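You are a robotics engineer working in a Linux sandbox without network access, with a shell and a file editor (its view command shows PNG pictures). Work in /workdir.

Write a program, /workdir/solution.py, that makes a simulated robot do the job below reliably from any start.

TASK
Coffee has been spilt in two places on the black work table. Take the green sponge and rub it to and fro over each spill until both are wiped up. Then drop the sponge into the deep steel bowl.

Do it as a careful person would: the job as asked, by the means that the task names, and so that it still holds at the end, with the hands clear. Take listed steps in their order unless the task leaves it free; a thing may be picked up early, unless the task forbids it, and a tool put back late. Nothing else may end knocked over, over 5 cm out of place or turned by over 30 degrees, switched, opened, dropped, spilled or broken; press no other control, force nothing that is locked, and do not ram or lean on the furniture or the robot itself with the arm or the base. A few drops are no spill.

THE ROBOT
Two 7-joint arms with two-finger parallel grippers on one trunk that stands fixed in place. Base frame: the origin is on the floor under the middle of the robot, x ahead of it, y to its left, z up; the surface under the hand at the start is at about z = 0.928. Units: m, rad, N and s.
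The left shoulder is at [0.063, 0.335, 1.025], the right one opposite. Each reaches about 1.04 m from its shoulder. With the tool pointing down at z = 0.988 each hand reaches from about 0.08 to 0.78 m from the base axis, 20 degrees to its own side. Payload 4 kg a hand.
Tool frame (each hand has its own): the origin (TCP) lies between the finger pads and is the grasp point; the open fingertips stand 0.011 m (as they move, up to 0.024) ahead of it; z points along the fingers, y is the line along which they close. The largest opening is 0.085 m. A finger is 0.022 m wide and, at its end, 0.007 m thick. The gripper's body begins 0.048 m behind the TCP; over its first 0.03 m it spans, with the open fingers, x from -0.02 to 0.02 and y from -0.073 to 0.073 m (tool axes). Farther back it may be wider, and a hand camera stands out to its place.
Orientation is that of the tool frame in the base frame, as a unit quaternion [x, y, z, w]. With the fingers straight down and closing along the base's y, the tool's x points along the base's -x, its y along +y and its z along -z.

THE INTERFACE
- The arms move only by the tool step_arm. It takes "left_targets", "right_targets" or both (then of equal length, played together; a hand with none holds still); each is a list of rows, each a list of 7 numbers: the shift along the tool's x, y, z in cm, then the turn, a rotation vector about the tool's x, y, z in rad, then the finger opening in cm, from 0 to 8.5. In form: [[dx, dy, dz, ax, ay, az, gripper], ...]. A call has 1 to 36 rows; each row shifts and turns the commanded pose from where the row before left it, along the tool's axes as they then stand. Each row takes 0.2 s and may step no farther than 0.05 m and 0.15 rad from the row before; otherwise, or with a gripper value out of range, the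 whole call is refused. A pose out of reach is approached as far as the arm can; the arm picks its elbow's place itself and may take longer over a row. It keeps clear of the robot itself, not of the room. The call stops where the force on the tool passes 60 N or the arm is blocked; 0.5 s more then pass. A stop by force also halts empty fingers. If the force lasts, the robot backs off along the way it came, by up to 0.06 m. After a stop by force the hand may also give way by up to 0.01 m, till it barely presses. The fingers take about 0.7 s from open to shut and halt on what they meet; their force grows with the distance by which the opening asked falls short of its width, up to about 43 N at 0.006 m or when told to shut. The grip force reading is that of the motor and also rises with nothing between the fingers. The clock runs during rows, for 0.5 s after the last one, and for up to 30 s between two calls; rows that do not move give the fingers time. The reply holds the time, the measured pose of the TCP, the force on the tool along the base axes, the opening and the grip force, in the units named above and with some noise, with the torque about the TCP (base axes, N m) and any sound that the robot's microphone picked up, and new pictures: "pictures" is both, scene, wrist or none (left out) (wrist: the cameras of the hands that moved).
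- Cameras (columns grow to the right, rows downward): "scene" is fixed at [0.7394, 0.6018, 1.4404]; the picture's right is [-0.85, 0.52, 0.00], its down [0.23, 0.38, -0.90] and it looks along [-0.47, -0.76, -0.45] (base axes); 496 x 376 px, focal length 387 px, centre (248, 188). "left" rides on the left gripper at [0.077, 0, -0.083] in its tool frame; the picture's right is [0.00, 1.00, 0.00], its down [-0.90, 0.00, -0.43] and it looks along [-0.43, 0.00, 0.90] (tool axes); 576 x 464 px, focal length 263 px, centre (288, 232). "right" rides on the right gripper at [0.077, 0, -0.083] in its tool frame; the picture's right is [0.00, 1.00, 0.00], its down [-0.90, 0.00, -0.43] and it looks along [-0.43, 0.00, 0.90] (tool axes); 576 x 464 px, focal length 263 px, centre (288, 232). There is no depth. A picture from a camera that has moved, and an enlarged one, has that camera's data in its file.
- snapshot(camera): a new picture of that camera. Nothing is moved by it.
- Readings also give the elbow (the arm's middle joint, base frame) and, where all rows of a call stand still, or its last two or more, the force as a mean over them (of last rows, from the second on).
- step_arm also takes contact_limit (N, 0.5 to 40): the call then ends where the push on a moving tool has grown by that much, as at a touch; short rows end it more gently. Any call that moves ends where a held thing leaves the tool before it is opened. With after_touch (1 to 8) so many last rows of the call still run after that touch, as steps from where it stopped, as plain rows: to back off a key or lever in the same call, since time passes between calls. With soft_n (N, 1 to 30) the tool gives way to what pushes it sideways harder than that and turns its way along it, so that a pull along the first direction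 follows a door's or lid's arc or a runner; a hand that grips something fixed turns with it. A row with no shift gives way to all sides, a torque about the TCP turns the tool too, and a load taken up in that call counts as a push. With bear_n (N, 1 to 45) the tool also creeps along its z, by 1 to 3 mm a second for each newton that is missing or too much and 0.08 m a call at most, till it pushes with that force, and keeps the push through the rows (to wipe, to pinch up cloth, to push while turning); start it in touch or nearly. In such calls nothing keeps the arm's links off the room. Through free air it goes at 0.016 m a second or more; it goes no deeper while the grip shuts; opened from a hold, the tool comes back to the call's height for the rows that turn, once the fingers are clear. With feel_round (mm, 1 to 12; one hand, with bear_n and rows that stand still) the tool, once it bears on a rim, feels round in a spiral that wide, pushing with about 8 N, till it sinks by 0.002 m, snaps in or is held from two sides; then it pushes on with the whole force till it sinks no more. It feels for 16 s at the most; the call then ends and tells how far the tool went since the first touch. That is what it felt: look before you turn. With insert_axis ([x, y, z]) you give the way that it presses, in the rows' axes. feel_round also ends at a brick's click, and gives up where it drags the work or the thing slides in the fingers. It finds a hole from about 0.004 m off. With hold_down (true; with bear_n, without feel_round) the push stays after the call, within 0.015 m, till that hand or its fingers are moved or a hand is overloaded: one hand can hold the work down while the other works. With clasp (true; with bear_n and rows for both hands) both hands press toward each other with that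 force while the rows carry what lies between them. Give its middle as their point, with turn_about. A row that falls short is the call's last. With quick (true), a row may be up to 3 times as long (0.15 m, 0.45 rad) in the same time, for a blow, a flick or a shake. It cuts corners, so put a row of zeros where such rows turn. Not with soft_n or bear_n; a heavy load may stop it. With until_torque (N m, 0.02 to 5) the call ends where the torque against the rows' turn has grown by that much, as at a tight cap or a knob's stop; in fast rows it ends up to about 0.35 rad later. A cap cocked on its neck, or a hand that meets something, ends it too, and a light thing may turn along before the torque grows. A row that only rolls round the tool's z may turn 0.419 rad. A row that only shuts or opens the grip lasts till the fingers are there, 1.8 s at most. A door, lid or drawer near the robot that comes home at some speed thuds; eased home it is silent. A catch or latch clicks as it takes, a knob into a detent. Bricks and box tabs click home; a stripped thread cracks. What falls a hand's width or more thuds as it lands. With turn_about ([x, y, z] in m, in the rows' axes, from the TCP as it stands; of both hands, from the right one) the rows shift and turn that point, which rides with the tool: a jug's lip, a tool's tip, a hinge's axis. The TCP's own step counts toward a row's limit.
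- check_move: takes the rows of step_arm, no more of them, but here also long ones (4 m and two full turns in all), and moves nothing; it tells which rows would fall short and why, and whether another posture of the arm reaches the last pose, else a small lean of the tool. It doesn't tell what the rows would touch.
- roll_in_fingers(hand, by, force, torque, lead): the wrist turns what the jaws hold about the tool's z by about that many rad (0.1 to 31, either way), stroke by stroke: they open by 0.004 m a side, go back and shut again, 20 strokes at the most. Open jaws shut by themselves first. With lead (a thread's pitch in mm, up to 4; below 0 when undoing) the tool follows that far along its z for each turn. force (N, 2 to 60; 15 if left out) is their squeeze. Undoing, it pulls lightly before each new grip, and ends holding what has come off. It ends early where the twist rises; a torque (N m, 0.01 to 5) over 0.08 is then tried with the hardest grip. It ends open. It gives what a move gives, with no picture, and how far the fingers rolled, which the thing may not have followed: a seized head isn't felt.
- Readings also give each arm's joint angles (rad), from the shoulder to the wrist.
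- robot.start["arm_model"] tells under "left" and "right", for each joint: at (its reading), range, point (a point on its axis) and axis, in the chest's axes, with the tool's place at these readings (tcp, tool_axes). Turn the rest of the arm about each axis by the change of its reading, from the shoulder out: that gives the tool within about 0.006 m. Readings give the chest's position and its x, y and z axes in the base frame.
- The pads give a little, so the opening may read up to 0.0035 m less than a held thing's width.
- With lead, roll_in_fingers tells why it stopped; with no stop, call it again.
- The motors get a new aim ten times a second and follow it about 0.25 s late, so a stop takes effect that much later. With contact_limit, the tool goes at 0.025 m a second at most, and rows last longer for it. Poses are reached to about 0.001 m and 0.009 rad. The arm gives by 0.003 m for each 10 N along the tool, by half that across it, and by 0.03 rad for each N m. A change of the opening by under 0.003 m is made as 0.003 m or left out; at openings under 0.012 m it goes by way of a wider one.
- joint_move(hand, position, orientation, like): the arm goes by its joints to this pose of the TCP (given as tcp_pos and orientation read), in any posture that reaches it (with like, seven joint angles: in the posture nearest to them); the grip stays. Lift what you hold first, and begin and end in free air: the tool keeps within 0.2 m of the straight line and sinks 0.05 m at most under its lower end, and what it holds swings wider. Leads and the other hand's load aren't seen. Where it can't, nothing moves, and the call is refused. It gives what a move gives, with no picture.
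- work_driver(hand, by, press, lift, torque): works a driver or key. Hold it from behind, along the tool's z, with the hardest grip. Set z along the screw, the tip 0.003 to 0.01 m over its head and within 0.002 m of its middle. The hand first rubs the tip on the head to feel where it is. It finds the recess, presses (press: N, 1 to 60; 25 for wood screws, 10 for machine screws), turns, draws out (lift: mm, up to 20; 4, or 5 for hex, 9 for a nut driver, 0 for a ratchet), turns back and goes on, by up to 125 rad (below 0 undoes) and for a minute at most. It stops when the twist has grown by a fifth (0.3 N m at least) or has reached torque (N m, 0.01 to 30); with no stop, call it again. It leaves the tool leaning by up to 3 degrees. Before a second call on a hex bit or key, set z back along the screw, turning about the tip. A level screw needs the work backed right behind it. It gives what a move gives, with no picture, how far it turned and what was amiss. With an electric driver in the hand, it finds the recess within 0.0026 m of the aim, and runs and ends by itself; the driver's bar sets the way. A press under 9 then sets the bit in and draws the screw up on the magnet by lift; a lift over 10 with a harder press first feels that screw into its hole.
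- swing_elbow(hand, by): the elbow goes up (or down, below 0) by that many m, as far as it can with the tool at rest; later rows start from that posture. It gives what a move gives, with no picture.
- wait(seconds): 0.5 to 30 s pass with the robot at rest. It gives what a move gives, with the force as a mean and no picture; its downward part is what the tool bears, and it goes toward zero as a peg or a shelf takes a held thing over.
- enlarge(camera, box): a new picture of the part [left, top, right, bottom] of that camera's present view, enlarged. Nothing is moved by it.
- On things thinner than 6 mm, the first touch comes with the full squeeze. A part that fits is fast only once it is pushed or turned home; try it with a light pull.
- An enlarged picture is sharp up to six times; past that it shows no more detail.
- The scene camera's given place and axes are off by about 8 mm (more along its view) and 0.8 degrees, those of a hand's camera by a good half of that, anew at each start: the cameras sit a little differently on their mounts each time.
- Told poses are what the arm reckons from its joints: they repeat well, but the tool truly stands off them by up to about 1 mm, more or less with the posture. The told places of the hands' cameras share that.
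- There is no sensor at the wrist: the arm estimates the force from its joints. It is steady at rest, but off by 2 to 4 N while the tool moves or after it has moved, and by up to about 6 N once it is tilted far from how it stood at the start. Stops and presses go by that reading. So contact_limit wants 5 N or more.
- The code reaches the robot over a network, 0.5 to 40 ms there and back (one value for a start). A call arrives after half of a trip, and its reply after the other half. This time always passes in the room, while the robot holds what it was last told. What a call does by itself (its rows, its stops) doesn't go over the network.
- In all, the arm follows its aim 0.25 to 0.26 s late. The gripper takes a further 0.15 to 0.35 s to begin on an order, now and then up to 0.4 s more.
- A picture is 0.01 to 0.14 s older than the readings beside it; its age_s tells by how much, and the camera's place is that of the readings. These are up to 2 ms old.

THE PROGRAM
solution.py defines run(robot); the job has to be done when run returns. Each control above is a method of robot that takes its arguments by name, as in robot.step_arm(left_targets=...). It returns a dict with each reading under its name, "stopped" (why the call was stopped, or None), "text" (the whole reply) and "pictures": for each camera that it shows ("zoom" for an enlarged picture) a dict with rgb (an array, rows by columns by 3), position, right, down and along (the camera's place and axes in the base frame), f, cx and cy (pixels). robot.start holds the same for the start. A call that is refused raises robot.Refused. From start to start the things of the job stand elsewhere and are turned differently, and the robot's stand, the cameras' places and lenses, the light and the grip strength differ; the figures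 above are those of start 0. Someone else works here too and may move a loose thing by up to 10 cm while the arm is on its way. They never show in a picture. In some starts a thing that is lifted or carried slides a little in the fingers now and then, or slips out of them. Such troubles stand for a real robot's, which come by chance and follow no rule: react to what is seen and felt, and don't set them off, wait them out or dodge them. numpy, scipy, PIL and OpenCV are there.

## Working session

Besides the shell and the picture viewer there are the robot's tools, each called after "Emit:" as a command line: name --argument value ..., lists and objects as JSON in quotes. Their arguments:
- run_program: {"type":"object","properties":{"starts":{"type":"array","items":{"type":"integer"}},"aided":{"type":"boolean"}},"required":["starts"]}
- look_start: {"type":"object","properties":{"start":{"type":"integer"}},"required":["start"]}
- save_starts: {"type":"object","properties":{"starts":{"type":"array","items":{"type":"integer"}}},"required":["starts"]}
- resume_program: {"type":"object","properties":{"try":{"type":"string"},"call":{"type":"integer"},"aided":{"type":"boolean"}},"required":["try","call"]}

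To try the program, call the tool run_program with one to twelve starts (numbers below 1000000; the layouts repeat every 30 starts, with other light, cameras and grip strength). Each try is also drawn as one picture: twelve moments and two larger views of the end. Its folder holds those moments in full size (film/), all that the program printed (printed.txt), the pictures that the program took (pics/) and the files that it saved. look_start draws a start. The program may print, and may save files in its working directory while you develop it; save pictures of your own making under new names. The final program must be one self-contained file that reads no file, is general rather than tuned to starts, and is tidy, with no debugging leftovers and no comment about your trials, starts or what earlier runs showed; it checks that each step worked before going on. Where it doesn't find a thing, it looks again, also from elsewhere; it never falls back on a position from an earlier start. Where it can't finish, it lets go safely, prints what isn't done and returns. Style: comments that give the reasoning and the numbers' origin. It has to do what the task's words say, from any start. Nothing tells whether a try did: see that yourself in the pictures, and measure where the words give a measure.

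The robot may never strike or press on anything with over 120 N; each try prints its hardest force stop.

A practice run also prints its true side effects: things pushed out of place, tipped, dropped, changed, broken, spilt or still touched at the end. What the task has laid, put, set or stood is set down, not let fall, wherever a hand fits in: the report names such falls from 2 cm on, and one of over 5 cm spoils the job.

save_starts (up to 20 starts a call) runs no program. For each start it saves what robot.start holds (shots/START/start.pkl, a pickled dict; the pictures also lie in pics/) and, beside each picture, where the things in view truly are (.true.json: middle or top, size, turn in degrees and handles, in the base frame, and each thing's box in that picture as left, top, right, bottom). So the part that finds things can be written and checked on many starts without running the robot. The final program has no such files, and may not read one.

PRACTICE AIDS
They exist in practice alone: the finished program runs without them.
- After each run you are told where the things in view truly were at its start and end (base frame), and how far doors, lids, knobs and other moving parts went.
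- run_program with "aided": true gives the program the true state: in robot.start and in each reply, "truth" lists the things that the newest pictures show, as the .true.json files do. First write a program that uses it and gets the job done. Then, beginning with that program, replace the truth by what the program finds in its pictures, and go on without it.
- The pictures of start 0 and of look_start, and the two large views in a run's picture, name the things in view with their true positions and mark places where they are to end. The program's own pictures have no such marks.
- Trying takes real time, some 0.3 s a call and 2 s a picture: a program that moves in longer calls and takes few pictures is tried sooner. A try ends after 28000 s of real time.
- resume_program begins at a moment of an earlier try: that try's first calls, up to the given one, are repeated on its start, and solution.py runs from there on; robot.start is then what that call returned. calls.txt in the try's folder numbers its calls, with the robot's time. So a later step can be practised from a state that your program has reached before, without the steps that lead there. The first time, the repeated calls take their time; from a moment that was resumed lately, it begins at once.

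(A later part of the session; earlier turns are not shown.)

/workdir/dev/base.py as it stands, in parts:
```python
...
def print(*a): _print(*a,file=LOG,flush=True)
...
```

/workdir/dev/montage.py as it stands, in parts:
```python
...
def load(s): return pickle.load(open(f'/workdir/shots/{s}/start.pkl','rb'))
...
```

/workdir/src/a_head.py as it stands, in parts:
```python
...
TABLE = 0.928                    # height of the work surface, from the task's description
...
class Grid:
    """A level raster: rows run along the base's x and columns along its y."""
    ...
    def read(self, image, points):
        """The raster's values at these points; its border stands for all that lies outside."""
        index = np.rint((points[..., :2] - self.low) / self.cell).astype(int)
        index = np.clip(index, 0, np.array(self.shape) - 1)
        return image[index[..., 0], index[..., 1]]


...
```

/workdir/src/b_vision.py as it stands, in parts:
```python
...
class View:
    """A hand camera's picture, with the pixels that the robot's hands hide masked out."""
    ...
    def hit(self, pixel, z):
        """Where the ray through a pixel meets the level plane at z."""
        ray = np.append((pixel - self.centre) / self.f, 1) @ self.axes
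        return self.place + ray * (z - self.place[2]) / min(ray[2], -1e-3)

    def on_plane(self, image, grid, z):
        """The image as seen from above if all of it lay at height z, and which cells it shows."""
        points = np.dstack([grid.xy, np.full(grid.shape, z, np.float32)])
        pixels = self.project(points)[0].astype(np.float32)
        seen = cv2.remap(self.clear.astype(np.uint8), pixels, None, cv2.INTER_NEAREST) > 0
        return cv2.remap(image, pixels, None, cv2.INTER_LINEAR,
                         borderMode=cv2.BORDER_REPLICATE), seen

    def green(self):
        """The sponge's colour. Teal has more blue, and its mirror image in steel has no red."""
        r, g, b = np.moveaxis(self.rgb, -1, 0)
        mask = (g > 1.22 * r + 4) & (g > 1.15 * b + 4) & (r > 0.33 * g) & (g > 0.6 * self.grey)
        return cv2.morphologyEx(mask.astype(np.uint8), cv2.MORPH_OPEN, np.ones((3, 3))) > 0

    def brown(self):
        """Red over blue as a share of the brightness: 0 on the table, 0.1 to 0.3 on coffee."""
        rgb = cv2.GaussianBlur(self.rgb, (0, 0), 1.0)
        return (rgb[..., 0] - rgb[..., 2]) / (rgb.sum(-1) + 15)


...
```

```bash
cd /workdir && cat dev/base.py dev/e5.py && cat dev/evalv.py dev/mp.py dev/oview.py
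```

```text
import numpy as np, cv2, pickle
from scipy.spatial.transform import Rotation as Ro
DOWN=np.diag([-1.,1,-1])
def yawR(a): return Ro.from_rotvec([0,0,a]).as_matrix()@DOWN
LOG=open('log.txt','w')
_print=print
def print(*a): _print(*a,file=LOG,flush=True)
class X:
    def __init__(s,robot):
        s.r=robot; s.last=robot.start; s.n=0; s.tr={}; s.sp=None; s.grip={'left':8.5,'right':8.5}
    def pose(s,h): return np.array(s.last[h+'_tcp_pos']),Ro.from_quat(s.last[h+'_orientation']).as_matrix()
    def show(s,h,tag=''):
        l=s.last
        print(tag,'t',l['clock'],h,l[h+'_tcp_pos'],np.round(Ro.from_matrix(s.pose(h)[1]@DOWN).as_rotvec(),3),'F',l[h+'_ft_force'],'T',l[h+'_wrist_torque'],'w',l[h+'_grip_width'],l[h+'_grasp_force'],'q',l[h+'_joint angles'],'stop',l['stopped'])
        ex=[t for t in l['text'].split('\n') if not t.startswith(('left_','right_','clock','chest','left joints allow','right joints allow'))]
        if ex: print('     ',ex)
    def keep(s,tag):
        for c,p in s.last.get('pictures',{}).items():
            s.n+=1; pickle.dump((p,{k:v for k,v in s.last.items() if k!='pictures'}),open(f'p{s.n:03d}_{tag}_{c}.pkl','wb'))
        for t in s.last.get('truth',[]) or []:
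            if 'sponge' in t['name']: print('     sponge',t['centre'],t['top_z'],'rel',np.round(s.pose('left')[1].T@(np.array(t['centre'])-s.pose('left')[0]),4)); s.sp=t
            elif t['name'] in('deep steel bowl','cream jug','brass pestle','brass mortar'):
                o=s.tr.get(t['name']); s.tr[t['name']]=t
                if o and np.linalg.norm(np.subtract(o['centre'],t['centre']))>.003: print('     MOVED',t['name'],o['centre'],t['centre'])
    def path(s,h,pts,grip=None,step=.04,tag='',**kw):
        p,R=s.pose(h); rows=[]
        if grip is not None: s.grip[h]=grip
        for q,turn in pts:
            q=np.array(q,float); turn=np.array(turn if np.ndim(turn) else [0,0,turn],float)
            n=max(1,int(np.ceil(np.linalg.norm(q-p)/step)),int(np.ceil(np.linalg.norm(turn)/.145)))
            d=(q-p)/n
            for i in range(n):
                rows.append([*(100*R.T@d),*(R.T@turn/n),s.grip[h]]); R=Ro.from_rotvec(turn/n).as_matrix()@R
            p=q
        pics=kw.pop('pictures','none')
        for i in range(0,len(rows),36):
            s.last=s.r.step_arm(**{h+'_targets':[[float(v) for v in r] for r in rows[i:i+36]]},pictures=pics if i+36>=len(rows) else 'none',**kw)
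            if s.last['stopped']: break
        s.show(h,tag); s.keep(tag)
        return s.last
    def snap(s,c,tag):
        s.last={**s.last,'truth':None,**s.r.snapshot(camera=c)}; s.keep(tag)
def run(robot):
    x=X(robot); h='left'
    V=[View(robot.start['pictures'][k],robot.start) for k in HANDS]
    def view(k):
        V.append(View(x.last['pictures'][k],x.last)); return V[-1]
    sp=find_sponge(V[0]); print('start sponge',sp.centre,'bowl',find_bowl(V[1]))
    for k,p,turn in(('right',[.46,-.14,1.2],-.3),('left',[.5,.13,1.18],0)):
        for i,d in enumerate(([0,0,0],[0,.03,0],[-.03,0,0])):
            q=np.add(p,d); x.path(k,[(q,turn*(i==0)),(q,0)],tag='st%d'%i,pictures='wrist'); view(k)
        if k=='right': bowl=find_bowl(V[-1]); print('bowl',bowl); x.path('right',[([.3,-.38,1.25],-.4)],tag='rpark')
    S=sorted([FINE.xy[m].mean(0) for m in find_spills(V)],key=lambda p:-p[1]); print('spills',S)
    x.path(h,[([.48,sp.centre[1],1.18],np.radians(280))],tag='turn',pictures='wrist')
    sp=find_sponge(view(h)); print('sponge',sp.centre)
    for z in (1.08,1.03,1.0):
        R=x.pose(h)[1]; d=wrap(sp.yaw-bearing(R[:,0]),np.pi)
        x.path(h,[([*sp.centre[:2],z],d)],tag='appr',pictures='wrist',grip=8.5)
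        sp=find_sponge(view(h)); print('sponge',sp.centre)
    c=sp.centre[:2]
    x.path(h,[([*c,1.0],0),([*c,.957],0)],tag='down',pictures='wrist')
    x.path(h,[(x.pose(h)[0],0)],grip=4.9,tag=f'grip')
    x.path(h,[([*c,1.0],0)],tag='lift',pictures='wrist')
    for k,s in enumerate(S):
        a=s+[-.075,0]; z=.9555
        x.path(h,[([*a,1.0],0),([*a,.97],0)],tag='low')
        x.path(h,[([*a,z],0)],tag='press',contact_limit=12)
        for dy in(0,.03,-.03):
            pts=[([s[0]-.05,s[1]+dy,z],0)]
            for i in range(2): pts+=[([s[0]+.045,s[1]+dy,z],0),([s[0]-.05,s[1]+dy,z],0)]
            x.path(h,pts,step=.02,tag=f'rub{k}')
        p=x.pose(h)[0]
        x.path(h,[([p[0],p[1],1.0],0),([s[0],s[1],1.05],0),([s[0],s[1]-.05,1.12],0)],tag='insp',pictures='wrist')
        x.path(h,[([s[0],s[1],1.05],0)],tag='back')
    x.path(h,[([.45,.05,1.12],np.radians(-160))],tag='turn',pictures='wrist')
    x.snap('right','bowl'); b=find_bowl(view('right')); print('bowl',b); b=b[0][:2]
    d=b-[.063,.335]; r=np.linalg.norm(d); d/=r
    tilt=np.radians(28 if r<.77 else 45)*np.array([d[1],-d[0],0])
    x.path(h,[([*(b-.07*d),1.12],tilt)],tag='overbowl',pictures='wrist'); print('bowl',find_bowl(view(h)))
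    x.path(h,[([*b,1.08],0)],tag='overbowl',pictures='wrist'); print('bowl',find_bowl(view(h)))
    x.path(h,[([*b,1.04],0)],tag='inbowl',contact_limit=6)
    x.path(h,[(x.pose(h)[0],0)],grip=6.8,tag=f'open')
    x.path(h,[([*(b-.04*d),1.12],0)],tag='up',pictures='wrist')
    x.path(h,[([.4,.1,1.2],-tilt)],tag='back',pictures='wrist')
    x.snap('right','end')
import sys,glob,pickle,json,time,numpy as np
exec(open('/workdir/src/a_head.py').read()+open('/workdir/src/b_vision.py').read().replace('score[best] > 0.45','score[best] > 0'))
what=sys.argv[1]
def truths(s):
    T={}
    for c in('left','right','scene'):
        for t in json.load(open(f'/workdir/shots/{s}/pics/000_{c}.true.json'))['things']: T[t['name']]=t
    return T
if what=='start':
  for s in map(int,sys.argv[2:]):
    st=pickle.load(open(f'/workdir/shots/{s}/start.pkl','rb')); T=truths(s); t0=time.time()
    V=[View(st['pictures'][h],st) for h in HANDS]; c=np.array(T['green sponge']['centre']); o=f'{s}'
    for v in V:
        sp=find_sponge(v); o+=' sp '+('None' if sp is None else f'{np.round(1000*(sp.centre-c)[:2]).astype(int)} {np.degrees(wrap(sp.yaw-np.radians(100),np.pi)):.0f} h{sp.size[2]} m{1000*sp.misfit:.1f} {int(sp.whole)}')
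    o+=' |'+''.join(f' {np.round(1000*(p.mean(0)-c[:2])).astype(int)}{len(p)*.04:.0f}' for p in [FINE.xy[m] for m in find_spills(V)])+' |'
    for v in V:
        b=find_bowl(v); o+=f" {np.round(1000*(b[0]-T['deep steel bowl']['centre'])[:2]).astype(int)}{b[1]:.2f}"
    print(o,f'{time.time()-t0:.1f}s')
if what=='near':
  for s in range(1,19):
    d=glob.glob(f'/workdir/runs/00[67]_start{s}')[0]; o=f'{s:2d}'
    for f in sorted(glob.glob(d+'/p*_turn_left.pkl'))[:1]+sorted(glob.glob(d+'/p*_appr_left.pkl')):
        p,r=pickle.load(open(f,'rb')); c=np.array([t for t in r['truth'] if 'sponge' in t['name']][0]['centre'])
        sp=find_sponge(View(p,r)); o+=' | '+('None' if sp is None else f'{np.round(1000*(sp.centre-c)[:2]).astype(int)} {np.degrees(wrap(sp.yaw-np.radians(100),np.pi)):.0f} h{1000*sp.size[2]:.0f} m{1000*sp.misfit:.1f} {int(sp.whole)}')
    o+=' || '
    for f in sorted(glob.glob(d+'/p*_overbowl_left.pkl'))+sorted(glob.glob(d+'/p*_rpark_right.pkl'))[1:]:
        p,r=pickle.load(open(f,'rb')); T=truths(s); b=find_bowl(View(p,r)); o+=f" {np.round(1000*(b[0]-T['deep steel bowl']['centre'])[:2]).astype(int)}{b[1]:.2f}"
    print(o)
if what=='stereo':
  ims=[]
  for d in sys.argv[2:]:
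    s=int(d.split('start')[1])%30; T=truths(s); P=[]
    for h in HANDS:
        V=[View(*pickle.load(open(glob.glob(f'/workdir/runs/{d}/p*_st{i}_{h}.pkl')[0],'rb'))) for i in range(3)]
        t0=time.time(); P.append(find_raised(V)); print(len(P[-1]),f'{time.time()-t0:.1f}s')
    P=np.vstack(P); H=np.zeros(COARSE.shape); ij=np.rint((P[:,:2]-COARSE.low)/COARSE.cell).astype(int); k=np.all((ij>=0)&(ij<COARSE.shape),1)
    np.maximum.at(H,tuple(ij[k].T),P[k,2]-TABLE)
    im=cv2.applyColorMap((np.clip(H/.2,0,1)*255).astype('u1'),cv2.COLORMAP_JET); im[H==0]=0; im=cv2.resize(im,None,fx=2.5,fy=2.5,interpolation=0)
    for n,t in T.items():
        c=((np.array(t['centre'][:2])-FINE.low)/.002).astype(int)[::-1]
        cv2.circle(im,tuple(map(int,c)),int(min(t['size'][:2])/.004) if 'size' in t else 14,(255,255,255),1)
    im[-1]=90; im[:,-1]=90; ims.append(im[:,130:])
  cv2.imwrite('/workdir/dev/o.png',np.vstack([np.hstack(ims[i:i+3]) for i in range(0,len(ims),3)]))
import sys,pickle,glob,cv2,numpy as np,os
# montage of pkl pictures: mp.py out ncols files...
out=sys.argv[1]; n=int(sys.argv[2]); ims=[]
for f in sys.argv[3:]:
    if f.endswith('.pkl'):
        d=pickle.load(open(f,'rb')); p=d[0] if isinstance(d,tuple) else d
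        im=p['rgb'][:,:,::-1].copy()
    else: im=cv2.imread(f)
    c=np.zeros((464,576,3),'u1'); k=min(576/im.shape[1],464/im.shape[0]); im=cv2.resize(im,None,fx=k,fy=k) if k!=1 else im
    c[:im.shape[0],:im.shape[1]]=im[:464,:576]
    cv2.putText(c,os.path.basename(f)[:-4],(5,18),0,.6,(0,255,255),1); ims.append(c)
while len(ims)%n: ims.append(np.zeros_like(ims[0]))
cv2.imwrite(out,np.vstack([np.hstack(ims[i:i+n]) for i in range(0,len(ims),n)]))
import sys,pickle,cv2,numpy as np,os
sys.path.insert(0,'/workdir/dev')
from ortho import ortho
# oview.py x0 x1 y0 y1 ncols files...
x0,x1,y0,y1=map(float,sys.argv[1:5]); n=int(sys.argv[5]); res=max(x1-x0,y1-y0)/420; ims=[]
for f in sys.argv[6:]:
    d=pickle.load(open(f,'rb')); p=d[0] if isinstance(d,tuple) else d
    im=ortho(p,.928,x0,x1,y0,y1,res)[:,:,::-1]; im=(255*(im/255.)**.7).astype('u1')
    for x in np.arange(np.ceil(x0*20)/20,x1,.05):
        r=int((x-x0)/res); cv2.putText(im,f'{x:.2f}',(2,r-2),0,.4,(0,255,255),1)
        for y in np.arange(np.ceil(y0*20)/20,y1,.05):
            c=int((y-y0)/res); cv2.circle(im,(c,r),1,(0,255,255),-1); cv2.putText(im,f'{y:.2f}',(c,im.shape[0]-4),0,.4,(0,255,255),1)
    cv2.putText(im,os.path.basename(f)[:-4],(40,14),0,.5,(255,255,0),1); ims.append(im)
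while len(ims)%n: ims.append(np.zeros_like(ims[0]))
cv2.imwrite('/workdir/dev/o.png',np.vstack([np.hstack(ims[i:i+n]) for i in range(0,len(ims),n)]))
```

View /workdir/start0/pics/000_scene.png

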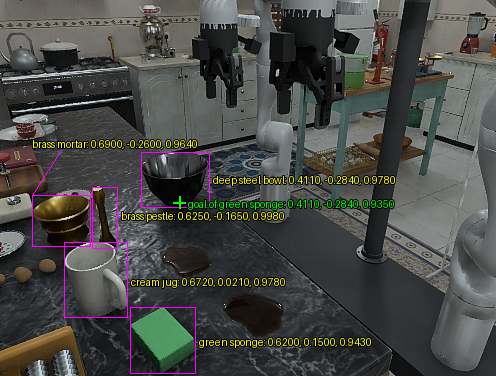

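```bash
cd /workdir && python3 dev/mp.py dev/o.png 3 runs/008_start32/p*_st0_right.pkl runs/008_start32/p*_st0_left.pkl runs/008_start32/p*_turn_left.pkl runs/008_start32/p*_lift_left.pkl $(ls runs/008_start32/p*_insp_left.pkl | head -1) && ls runs/008_start32 && cat runs/008_start32/log.txt | cut -c1-400 | head -70; python3 -c "
import pickle
s=pickle.load(open('shots/0/start.pkl','rb'))
print(s.keys()); print(s['arm_model']); print(s['text'])"
```

```text
calls.txt
film
film.png
log.txt
p001_st0_right.pkl
p002_st1_right.pkl
p003_st2_right.pkl
p004_st0_left.pkl
p005_st1_left.pkl
p006_st2_left.pkl
p007_turn_left.pkl
p008_appr_left.pkl
p009_appr_left.pkl
p010_appr_left.pkl
p011_down_left.pkl
p012_lift_left.pkl
p013_insp_left.pkl
p014_insp_left.pkl
p015_turn_left.pkl
p016_bowl_right.pkl
p017_overbowl_left.pkl
p018_overbowl_left.pkl
p019_up_left.pkl
p020_back_left.pkl
p021_end_right.pkl
pics
printed.txt
solution.py
start sponge [0.5786989 0.1532709 0.943    ] bowl (array([ 0.35600001, -0.294     ,  1.029     ]), 0.7003751993179321)
st0 t 1.5 right [0.4606, -0.1399, 1.2002] [-0.002  0.    -0.301] F [-1.6, 0.1, 0.4] T [0.07, -0.17, 0.03] w 0.0851 0.1 q [0.445, 0.344, 0.009, 0.941, -0.002, 1.857, 2.403] stop None
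st1 t 2.4 right [0.4601, -0.11, 1.1999] [-0.002 -0.002 -0.301] F [-1.0, 0.0, 1.3] T [-0.12, -0.04, -0.08] w 0.0851 0.0 q [0.497, 0.38, -0.005, 0.887, 0.005, 1.874, 2.339] stop None
st2 t 3.6 right [0.4292, -0.1399, 1.1999] [ 0.    -0.002 -0.301] F [-0.5, 0.6, 0.7] T [-0.06, 0.12, -0.12] w 0.0851 0.0 q [0.466, 0.265, -0.01, 1.052, 0.003, 1.822, 2.367] stop None
bowl (array([ 0.36000001, -0.294     ,  1.029     ]), 0.5499002933502197)
rpark t 6.4 right [0.3006, -0.3798, 1.2504] [ 0.    -0.002 -0.7  ] F [0.2, -0.1, -0.7] T [0.17, 0.26, -0.08] w 0.0851 0.1 q [0.122, -0.122, 0.265, 1.307, 0.035, 1.951, 2.595] stop None
st0 t 8.0 left [0.5003, 0.1307, 1.1801] [0. 0. 0.] F [-1.3, 1.3, -1.3] T [-0.45, -0.22, 0.19] w 0.0851 0.0 q [0.37, 0.449, -0.106, 0.85, 0.047, 1.845, 2.688] stop None
st1 t 9.0 left [0.4993, 0.1593, 1.1801] [0. 0. 0.] F [0.5, 1.7, -0.1] T [-0.22, -0.25, 0.22] w 0.0851 0.0 q [0.312, 0.412, -0.106, 0.909, 0.044, 1.822, 2.744] stop None
st2 t 10.1 left [0.4698, 0.1305, 1.1805] [0. 0. 0.] F [-0.4, 1.3, -1.8] T [-0.01, -0.11, 0.04] w 0.0851 0.0 q [0.379, 0.368, -0.127, 0.972, 0.047, 1.803, 2.656] stop None
spills [array([0.4150002 , 0.16645496], dtype=float32), array([ 0.45453373, -0.03146465], dtype=float32)]
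turn t 18.0 left [0.4803, 0.1527, 1.1799] [ 0.002 -0.002 -1.391] F [-1.1, -0.2, -0.7] T [0.09, -0.13, 0.17] w 0.0851 0.0 q [0.853, 0.417, 0.838, 1.0, -0.316, 1.838, -1.899] stop None
sponge [0.57353791 0.14546901 0.943     ]
appr t 19.4 left [0.5734, 0.1462, 1.08] [ 0.     0.002 -1.402] F [-0.4, 2.8, 1.1] T [-0.46, 0.0, 0.18] w 0.0851 0.1 q [0.686, 0.642, 0.775, 0.963, -0.435, 1.679, -1.808] stop None
sponge [0.57150986 0.14542385 0.943     ]
appr t 20.4 left [0.571, 0.1441, 1.0295] [ 0.     0.002 -1.394] F [-1.1, 0.9, -0.3] T [-0.24, -0.15, 0.12] w 0.0851 0.0 q [0.737, 0.656, 0.798, 1.124, -0.452, 1.531, -1.78] stop None
sponge [0.57138493 0.14589662 0.943     ]
appr t 21.2 left [0.572, 0.1462, 1.0007] [ 0.002 -0.002 -1.387] F [-1.9, 3.0, 0.8] T [-0.34, -0.25, 0.06] w 0.0851 0.0 q [0.742, 0.67, 0.789, 1.199, -0.461, 1.447, -1.768] stop None
sponge [0.5716385  0.14606076 0.943     ]
down t 22.4 left [0.571, 0.1458, 0.9562] [ 0.     0.    -1.387] F [-0.6, 2.6, 1.5] T [-0.42, 0.04, 0.38] w 0.0851 0.0 q [0.749, 0.702, 0.77, 1.293, -0.48, 1.332, -1.744] stop None
grip t 23.7 left [0.5712, 0.1462, 0.9572] [ 0.     0.    -1.387] F [0.1, 2.1, 2.4] T [-0.36, 0.23, 0.06] w 0.0511 4.3 q [0.747, 0.7, 0.77, 1.293, -0.48, 1.332, -1.744] stop None
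lift t 24.8 left [0.5712, 0.1461, 0.9998] [ 0.002 -0.002 -1.387] F [-0.7, 1.0, -2.4] T [-0.24, -0.26, 0.1] w 0.0507 3.3 q [0.74, 0.667, 0.78, 1.204, -0.454, 1.44, -1.773] stop None
low t 26.9 left [0.3398, 0.1671, 0.9699] [ 0.002  0.002 -1.387] F [-1.1, 1.6, 1.4] T [-0.44, -0.21, 0.12] w 0.0507 3.7 q [1.278, 0.157, 0.866, 2.005, -0.138, 1.038, -2.103] stop None
press t 27.9 left [0.3402, 0.1663, 0.9568] [ 0.     0.    -1.387] F [-2.2, 2.1, 3.4] T [-0.37, -0.36, 0.33] w 0.0511 4.1 q [1.258, 0.182, 0.859, 2.03, -0.164, 0.998, -2.075] stop None
rub0 t 32.9 left [0.3657, 0.1666, 0.955] [ 0.002 -0.004 -1.387] F [2.1, 2.1, 4.1] T [-0.31, -0.18, 0.15] w 0.0511 4.3 q [1.206, 0.248, 0.881, 1.977, -0.225, 1.011, -1.977] stop None
rub0 t 37.8 left [0.3646, 0.1964, 0.9556] [ 0.002 -0.004 -1.387] F [0.7, -0.4, 3.3] T [0.15, -0.19, 0.19] w 0.0507 4.5 q [1.183, 0.215, 0.927, 2.016, -0.204, 1.002, -1.915] stop None
rub0 t 42.9 left [0.3647, 0.1365, 0.9556] [ 0.002 -0.004 -1.387] F [0.7, 2.3, 1.5] T [-0.11, -0.2, 0.22] w 0.0507 4.2 q [1.265, 0.29, 0.888, 1.934, -0.26, 1.033, -2.019] stop None
insp t 44.8 left [0.4164, 0.1158, 1.1197] [ 0.002  0.    -1.387] F [-1.6, 1.8, -1.4] T [-0.09, -0.16, 0.07] w 0.0507 3.6 q [1.194, 0.307, 0.935, 1.363, -0.244, 1.59, -2.042] stop None
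back t 46.0 left [0.4138, 0.167, 1.0486] [-0.002  0.    -1.387] F [-1.3, 1.2, 0.1] T [-0.21, -0.27, 0.32] w 0.0507 3.5 q [1.148, 0.264, 0.937, 1.642, -0.22, 1.346, -1.934] stop None
low t 47.9 left [0.3798, -0.0326, 0.9698] [ 0.002  0.002 -1.387] F [-1.1, 2.8, 0.8] T [-0.46, -0.27, 0.18] w 0.0507 4.0 q [1.344, 0.559, 0.81, 1.504, -0.414, 1.257, -2.238] stop None
press t 49.0 left [0.3798, -0.031, 0.9566] [ 0.     0.    -1.387] F [-2.0, 3.1, 1.3] T [-0.51, -0.34, 0.38] w 0.0511 3.7 q [1.339, 0.569, 0.801, 1.536, -0.426, 1.218, -2.224] stop None
rub1 t 53.9 left [0.4039, -0.0311, 0.9553] [ 0.002 -0.004 -1.387] F [2.3, 2.6, 2.0] T [-0.32, 0.22, -0.04] w 0.0507 3.8 q [1.286, 0.607, 0.803, 1.478, -0.447, 1.243, -2.185] stop None
rub1 t 58.8 left [0.4049, -0.002, 0.9551] [ 0.    -0.002 -1.387] F [-0.5, -0.2, 0.8] T [-0.02, -0.25, 0.08] w 0.0511 4.2 q [1.281, 0.567, 0.829, 1.553, -0.436, 1.211, -2.131] stop None
rub1 t 63.9 left [0.4047, -0.0615, 0.9557] [ 0.002 -0.004 -1.387] F [1.5, 1.8, 1.2] T [-0.4, -0.15, 0.25] w 0.0507 4.7 q [1.288, 0.653, 0.784, 1.391, -0.463, 1.283, -2.236] stop None
insp t 65.8 left [0.4549, -0.081, 1.1188] [ 0.004  0.002 -1.387] F [-1.0, 1.9, 0.4] T [-0.36, -0.23, 0.08] w 0.0507 3.7 q [1.051, 0.726, 0.778, 0.66, -0.508, 1.878, -2.337] stop None
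back t 67.0 left [0.4539, -0.0326, 1.0505] [-0.002 -0.002 -1.387] F [-0.2, 0.7, -1.5] T [-0.09, -0.04, 0.11] w 0.0507 3.6 q [1.134, 0.623, 0.798, 1.112, -0.433, 1.566, -2.192] stop None
turn t 71.5 left [0.4506, 0.0512, 1.12] [ 0.005 -0.005  2.106] F [-2.0, 0.9, -1.3] T [0.07, -0.4, 0.03] w 0.0507 3.6 q [0.752, 0.408, 0.227, 1.108, -0.086, 1.637, 0.485] stop None
bowl (array([ 0.354     , -0.30599999,  1.029     ]), 0.7927269339561462)
overbowl t 74.5 left [0.3245, -0.2421, 1.1203] [-0.473  0.341  2.055] F [-2.2, 0.6, -2.1] T [-0.37, -0.56, 0.14] w 0.0507 3.6 q [1.213, 0.421, 0.134, 1.199, -0.084, 1.044, -0.042] stop None
bowl (array([ 0.352, -0.296,  1.029]), 0.7889853119850159)
overbowl t 75.8 left [0.3545, -0.3062, 1.0808] [-0.47   0.341  2.055] F [-2.1, 0.7, -1.5] T [-0.24, -0.39, 0.39] w 0.0507 3.6 q [1.192, 0.616, 0.124, 0.997, -0.101, 1.052, -0.042] stop None
bowl None
inbowl t 78.8 left [0.3529, -0.3064, 1.0394] [-0.473  0.341  2.055] F [-1.3, 0.9, -3.3] T [-0.13, -0.35, 0.23] w 0.0507 3.3 q [1.208, 0.627, 0.141, 1.114, -0.122, 0.927, -0.024] stop None
open t 80.3 left [0.3529, -0.3064, 1.0395] [-0.473  0.341  2.055] F [-1.1, 1.0, -2.9] T [-0.14, -0.33, 0.22] w 0.068 0.1 q [1.208, 0.627, 0.141, 1.114, -0.122, 0.925, -0.024] stop None
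up t 81.4 left [0.3376, -0.2695, 1.1197] [-0.473  0.341  2.055] F [-0.7, 1.3, -3.2] T [-0.33, -0.29, 0.14] w 0.068 0.1 q [1.208, 0.501, 0.141, 1.073, -0.099, 1.091, -0.038] stop None
back t 84.1 left [0.4007, 0.1004, 1.1995] [ 0.000e+00 -2.000e-03  2.099e+00] F [-0.4, 2.5, -1.9] T [-0.4, -0.1, 0.07] w 0.068 0.1 q [0.75, 0.253, 0.237, 1.075, -0.059, 1.82, 0.508] stop None
dict_keys(['stopped', 'text', 'clock', 'left_tcp_pos', 'left_orientation', 'left_ft_force', 'left_wrist_torque', 'left_grip_width', 'left_grasp_force', 'left_joint angles', 'left_elbow', 'right_tcp_pos', 'right_orientation', 'right_ft_force', 'right_wrist_torque', 'right_grip_width', 'right_grasp_force', 'right_joint angles', 'right_elbow', 'chest position', 'chest axes', 'pictures', 'arm_model'])
{'left': {'at': [0.57474, 0.15778, -0.03019, 1.01421, 0.00524, 1.96978, 2.54033], 'range': [[-3.05433, 3.05433], [-2.19911, 2.19911], [-3.05433, 3.05433], [0.03491, 2.53073], [-3.05433, 3.05433], [-2.04204, 2.04204], [-3.05433, 3.05433]], 'point': [[0.06, 0.33, -0.1284], [0.0629, 0.3345, 0.0], [0.0941, 0.3219, 0.2078], [0.1182, 0.2987, 0.4156], [0.2728, 0.1846, 0.4966], [0.3532, 0.1291, 0.5377], [0.3531, 0.129, 0.3702]], 'axis': [[0.0, 0.0, -1.0], [0.5437, 0.8393, 0.0], [0.1318, -0.0854, 0.9876], [0.5684, 0.8227, -0.0047], [0.7592, -0.5223, 0.3884], [0.5668, 0.8239, 0.0], [-0.0001, 0.0001, -1.0]], 'slides': [False, False, False, False, False, False, False], 'tcp': [0.353, 0.129, 0.2282], 'tool_axes': [[-1.0, 0.0013, 0.0001], [0.0013, 1.0, 0.0001], [-0.0001, 0.0001, -1.0]]}, 'right': {'at': [0.55414, 0.08238, -0.00681, 1.21405, 0.0007, 1.84499, 2.58134], 'range': [[-3.05433, 3.05433], [-2.19911, 2.19911], [-3.05433, 3.05433], [0.03491, 2.53073], [-3.05433, 3.05433], [-2.04204, 2.04204], [-3.05433, 3.05433]], 'point':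 [[0.06, -0.33, -0.1284], [0.0628, -0.3346, 0.0], [0.0809, -0.3309, 0.2097], [0.0922, -0.3164, 0.4193], [0.2587, -0.2043, 0.4758], [0.345, -0.1499, 0.5045], [0.3449, -0.1497, 0.337]], 'axis': [[0.0, 0.0, 1.0], [-0.5263, 0.8503, 0.0], [-0.07, -0.0433, -0.9966], [-0.532, 0.8467, 0.0006], [-0.8151, -0.512, -0.2709], [-0.5319, 0.8468, -0.0001], [-0.0002, 0.0, 1.0]], 'slides': [False, False, False, False, False, False, False], 'tcp': [0.345, -0.1497, 0.195], 'tool_axes': [[-1.0, -0.0005, -0.0002], [-0.0005, 1.0, 0.0], [0.0002, 0.0, -1.0]]}}
clock: 0.0
left_tcp_pos: [0.3531, 0.1288, 1.2527]
left_orientation: [0.001, 1.0, 0.0, 0.0]
left_ft_force: [0.0, 0.0, 0.0]
left_wrist_torque: [0.0, 0.0, 0.0]
left_grip_width: 0.0851
left_grasp_force: 0.0
left_joint angles: [0.574, 0.157, -0.03, 1.014, 0.005, 1.97, 2.541]
left_elbow: [0.1178, 0.2989, 1.4398]
right_tcp_pos: [0.3449, -0.1498, 1.2197]
right_orientation: [0.0, 1.0, 0.0, 0.0]
right_ft_force: [0.0, 0.0, 0.0]
right_wrist_torque: [0.0, 0.0, 0.0]
right_grip_width: 0.0851
right_grasp_force: 0.0
right_joint angles: [0.555, 0.082, -0.007, 1.215, 0.0, 1.845, 2.581]
right_elbow: [0.0921, -0.3159, 1.4439]
chest position: [0.0, -0.0, 1.0248]
chest axes: [[1.0, -0.0002, 0.0], [0.0002, 1.0, 0.0], [0.0, 0.0, 1.0]]
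```

View /workdir/dev/o.png

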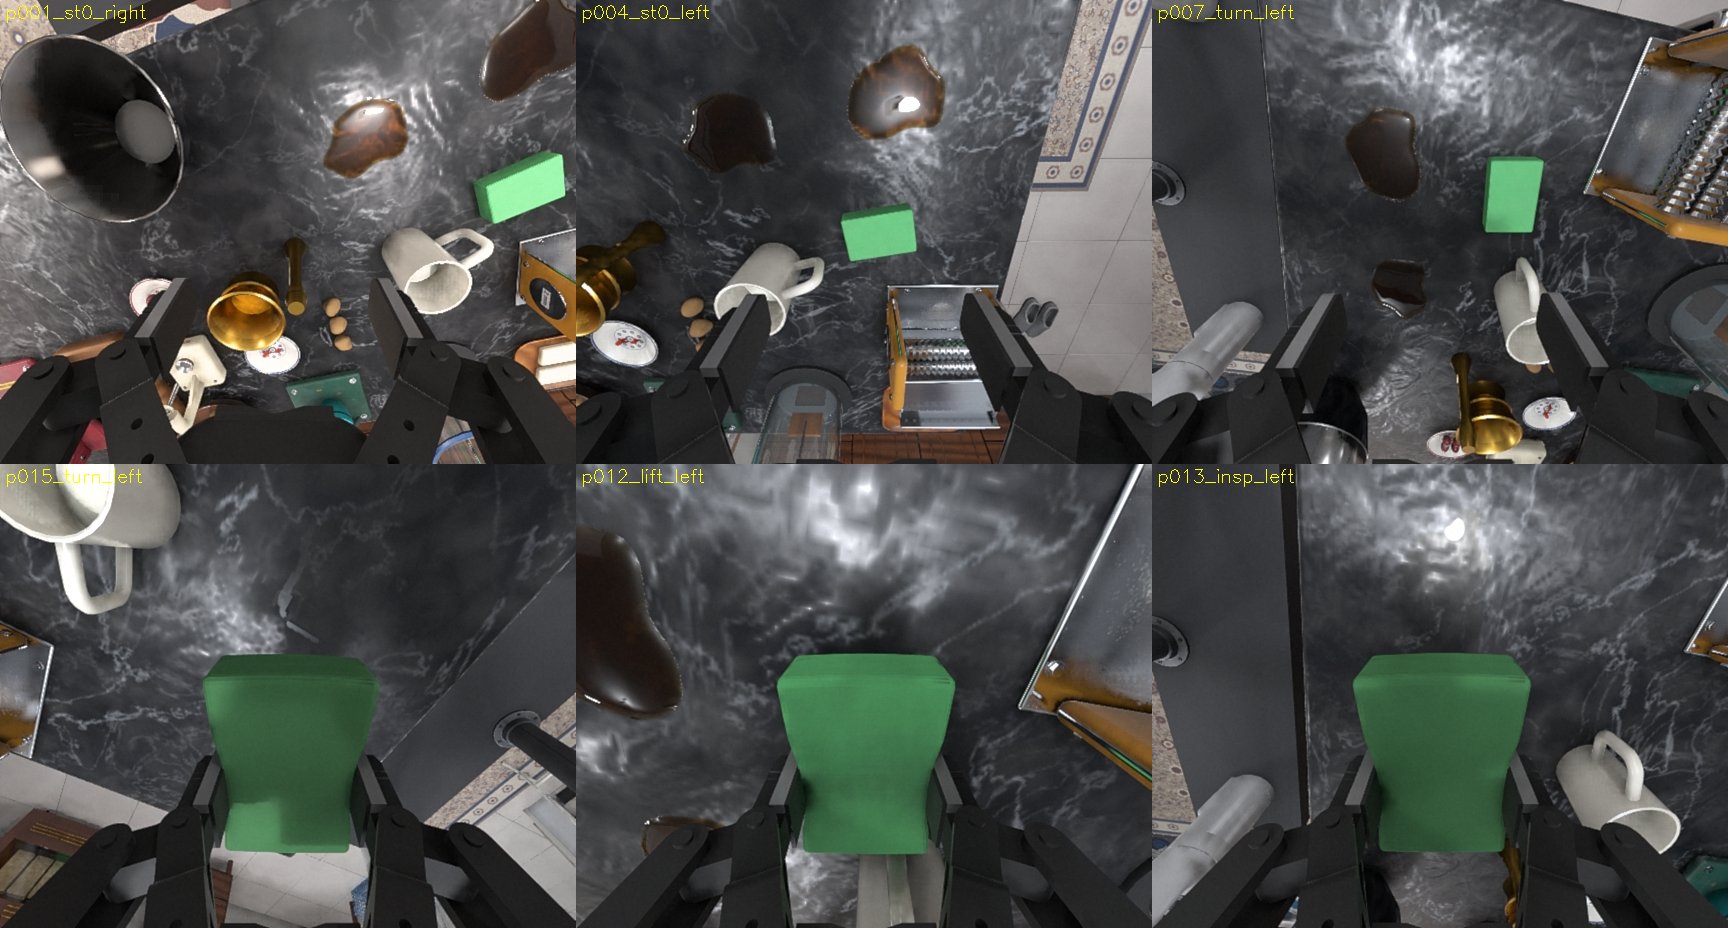

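```bash
cd /workdir && cat > dev/t1.py <<'EOF'
import sys,glob,pickle,json,time,numpy as np
exec(open('/workdir/src/a_head.py').read()+open('/workdir/src/b_vision.py').read())
for s in range(20):
    st=pickle.load(open(f'shots/{s}/start.pkl','rb')); T={}
    for c in('left','right','scene'):
        for t in json.load(open(f'shots/{s}/pics/000_{c}.true.json'))['things']: T[t['name']]=t
    print(s,st['chest position'],st['left_tcp_pos'],st['right_tcp_pos'],T['green sponge']['centre'],T['deep steel bowl']['centre'])
for d in sorted(glob.glob('runs/008_*')):
    ref=View(*pickle.load(open(glob.glob(d+'/p*_lift_left.pkl')[0],'rb'))).green(); o=f'{d} {ref.sum()} {np.argwhere(ref).mean(0).round()}'
    for f in sorted(glob.glob(d+'/p*_insp_left.pkl'))+sorted(glob.glob(d+'/p*_overbowl_left.pkl')):
        g=View(*pickle.load(open(f,'rb'))).green(); o+=f' {(g&ref).sum()/(g|ref).sum():.3f}'
    print(o)
EOF
python3 dev/t1.py; ls runs/002* runs/004* runs/005* | tr '\n' ' ' | cut -c1-2500
```

```text
0 [0.0, -0.0, 1.0248] [0.3531, 0.1288, 1.2527] [0.3449, -0.1498, 1.2197] [0.62, 0.15, 0.943] [0.411, -0.284, 0.978]
1 [-0.0001, 0.0001, 1.0247] [0.3374, 0.168, 1.2199] [0.361, -0.1045, 1.22] [0.57, 0.2, 0.943] [0.398, -0.285, 0.978]
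2 [0.0, 0.0, 1.0249] [0.357, 0.1183, 1.2198] [0.3463, -0.1469, 1.2197] [0.57, 0.15, 0.943] [0.356, -0.301, 0.978]
3 [0.0001, -0.0001, 1.0248] [0.3411, 0.1578, 1.2198] [0.363, -0.1011, 1.2201] [0.57, 0.2, 0.943] [0.42, -0.301, 0.978]
4 [0.0, -0.0001, 1.0249] [0.3314, 0.1769, 1.2195] [0.3607, -0.1063, 1.2198] [0.62, 0.25, 0.943] [0.437, -0.226, 0.978]
5 [-0.0001, -0.0001, 1.0247] [0.3431, 0.155, 1.2198] [0.3527, -0.1325, 1.22] [0.67, 0.2, 0.943] [0.462, -0.317, 0.978]
6 [-0.0001, 0.0, 1.0249] [0.3131, 0.2087, 1.2199] [0.3704, -0.0618, 1.2466] [0.62, 0.25, 0.943] [0.452, -0.176, 0.978]
7 [-0.0001, -0.0, 1.0248] [0.3412, 0.1582, 1.2197] [0.3376, -0.1666, 1.2195] [0.67, 0.15, 0.943] [0.484, -0.303, 0.978]
8 [0.0002, 0.0, 1.0249] [0.3442, 0.1505, 1.2198] [0.3488, -0.1425, 1.2195] [0.57, 0.15, 0.943] [0.398, -0.343, 0.978]
9 [-0.0001, -0.0, 1.0248] [0.3384, 0.1644, 1.2199] [0.3556, -0.1205, 1.2195] [0.62, 0.15, 0.943] [0.449, -0.256, 0.978]
10 [-0.0001, -0.0, 1.0246] [0.3277, 0.1852, 1.2199] [0.3617, -0.1032, 1.2195] [0.62, 0.2, 0.943] [0.452, -0.18, 0.978]
11 [-0.0001, 0.0001, 1.0249] [0.3063, 0.2175, 1.2203] [0.3684, -0.0751, 1.2466] [0.57, 0.25, 0.943] [0.429, -0.211, 0.978]
12 [-0.0, 0.0, 1.0248] [0.3077, 0.2168, 1.2196] [0.3738, -0.0486, 1.2193] [0.62, 0.25, 0.943] [0.411, -0.226, 0.978]
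13 [-0.0001, -0.0002, 1.0249] [0.3482, 0.1426, 1.2444] [0.3443, -0.1516, 1.2194] [0.62, 0.2, 0.943] [0.418, -0.332, 0.978]
14 [0.0001, 0.0002, 1.025] [0.3498, 0.1392, 1.2204] [0.359, -0.1128, 1.2196] [0.67, 0.2, 0.943] [0.525, -0.287, 0.978]
15 [-0.0, 0.0001, 1.0251] [0.3275, 0.1835, 1.2194] [0.3675, -0.0798, 1.2199] [0.57, 0.2, 0.943] [0.391, -0.214, 0.978]
16 [0.0, -0.0001, 1.0246] [0.3518, 0.1339, 1.2199] [0.349, -0.1404, 1.2197] [0.62, 0.15, 0.943] [0.46, -0.215, 0.978]
17 [0.0, 0.0, 1.025] [0.3493, 0.1401, 1.2197] [0.3492, -0.1399, 1.2449] [0.57, 0.2, 0.943] [0.451, -0.398, 0.978]
18 [-0.0001, 0.0, 1.0248] [0.3387, 0.1641, 1.2202] [0.3439, -0.1526, 1.2196] [0.62, 0.2, 0.943] [0.461, -0.371, 0.978]
19 [0.0002, 0.0, 1.0249] [0.3128, 0.2074, 1.2192] [0.3693, -0.0708, 1.2198] [0.57, 0.2, 0.943] [0.398, -0.237, 0.978]
runs/008_start1 29557 [287. 276.] 0.928 0.920 0.914 0.914
runs/008_start1208 28082 [282. 278.] 0.938 0.926 0.915 0.915
runs/008_start305 26279 [279. 276.] 0.962 0.955 0.952 0.941
runs/008_start32 30081 [283. 291.] 0.956 0.938 0.943 0.948
runs/008_start43213 31241 [283. 296.] 0.950 0.952 0.935 0.927
runs/008_start63 22578 [274. 283.] 0.951 0.951 0.945 0.940
runs/008_start900016 28643 [279. 299.] 0.961 0.951 0.951 0.947
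runs/008_start94 24563 [272. 301.] 0.955 0.928 0.943 0.924
runs/002_start0: calls.txt film film.png p001_turn_scene.pkl p002_turn_left.pkl p003_above_scene.pkl p004_above_left.pkl p005_near_scene.pkl p006_near_left.pkl p007_down_scene.pkl p008_down_left.pkl p009_grip6.0_left.pkl p010_grip5.5_left.pkl p011_grip5.0_left.pkl p012_grip4.6_left.pkl p013_lift_scene.pkl p014_lift_left.pkl p015_overspill_scene.pkl p016_overspill_left.pkl p017_rub_scene.pkl p018_rub_left.pkl p019_look_scene.pkl p020_look_left.pkl pics printed.txt solution.py  runs/004_start0: calls.txt film film.png p001_rpark_right.pkl p002_grip_left.pkl p003_lift_left.pkl p004_rub00_left.pkl p005_look00_left.pkl p006_look00z_zoom.pkl p007_look00_right.pkl p008_rub01_left.pkl p009_look01_left.pkl p010_look01z_zoom.pkl p011_look01_right.pkl p012_rub10_left.pkl p013_look10_left.pkl p014_look10z_zoom.pkl p015_look10_right.pkl p016_rub11_left.pkl p017_look11_left.pkl p018_look11z_zoom.pkl p019_look11_right.pkl p020_rpark_right.pkl p021_overbowl_scene.pkl p022_overbowl_left.pkl p023_inbowl_scene.pkl p024_inbowl_left.pkl p025_open_scene.pkl p026_open_left.pkl p027_up_scene.pkl p028_up_left.pkl p029_back_scene.pkl p030_back_left.pkl p031_rlook_right.pkl pics printed.txt solution.py  runs/005_start0: calls.txt film film.png p001_rub0_left.pkl p002_g4.0_right.pkl p003_rub1_left.pkl p004_g4.5_right.pkl p005_rub2_left.pkl p006_g5.0_right.pkl pics printed.txt solution.py 
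```

```bash
cd /workdir && cat > dev/t2.py <<'EOF'
import sys,glob,pickle,json,time,numpy as np
exec(open('/workdir/src/a_head.py').read()+open('/workdir/src/b_vision.py').read())
fs=['runs/002_start0/p020_look_left.pkl','runs/004_start0/p005_look00_left.pkl','runs/004_start0/p009_look01_left.pkl','runs/004_start0/p013_look10_left.pkl','runs/004_start0/p017_look11_left.pkl']+[sorted(glob.glob(f'runs/008_start{s}/p*_insp_left.pkl'))[i] for s,i in((1,1),(63,1),(94,1),(305,0),(1208,1))]
top=[];bot=[]
for f in fs:
    p,r=pickle.load(open(f,'rb')); v=View(p,r)
    c=v.hit(np.array([288,100.]),TABLE); g=Grid(c[:2]-.13,c[:2]+.13,.001)
    im,seen=v.on_plane(v.rgb,g,TABLE); b=v.on_plane(v.brown(),g,TABLE)[0]
    im=(255*np.clip(im/255,0,1)**.6).astype('u1')[:260,:260,::-1]; b=cv2.applyColorMap((np.clip((b+.04)/.16,0,1)*255).astype('u1'),cv2.COLORMAP_JET)[:260,:260]; b[~seen[:260,:260]]=0
    top.append(im); bot.append(b)
cv2.imwrite('dev/o.png',np.vstack([np.hstack(top[:5]),np.hstack(bot[:5]),np.hstack(top[5:]),np.hstack(bot[5:])]))
EOF
python3 dev/t2.py
```

```text
(no output)
```

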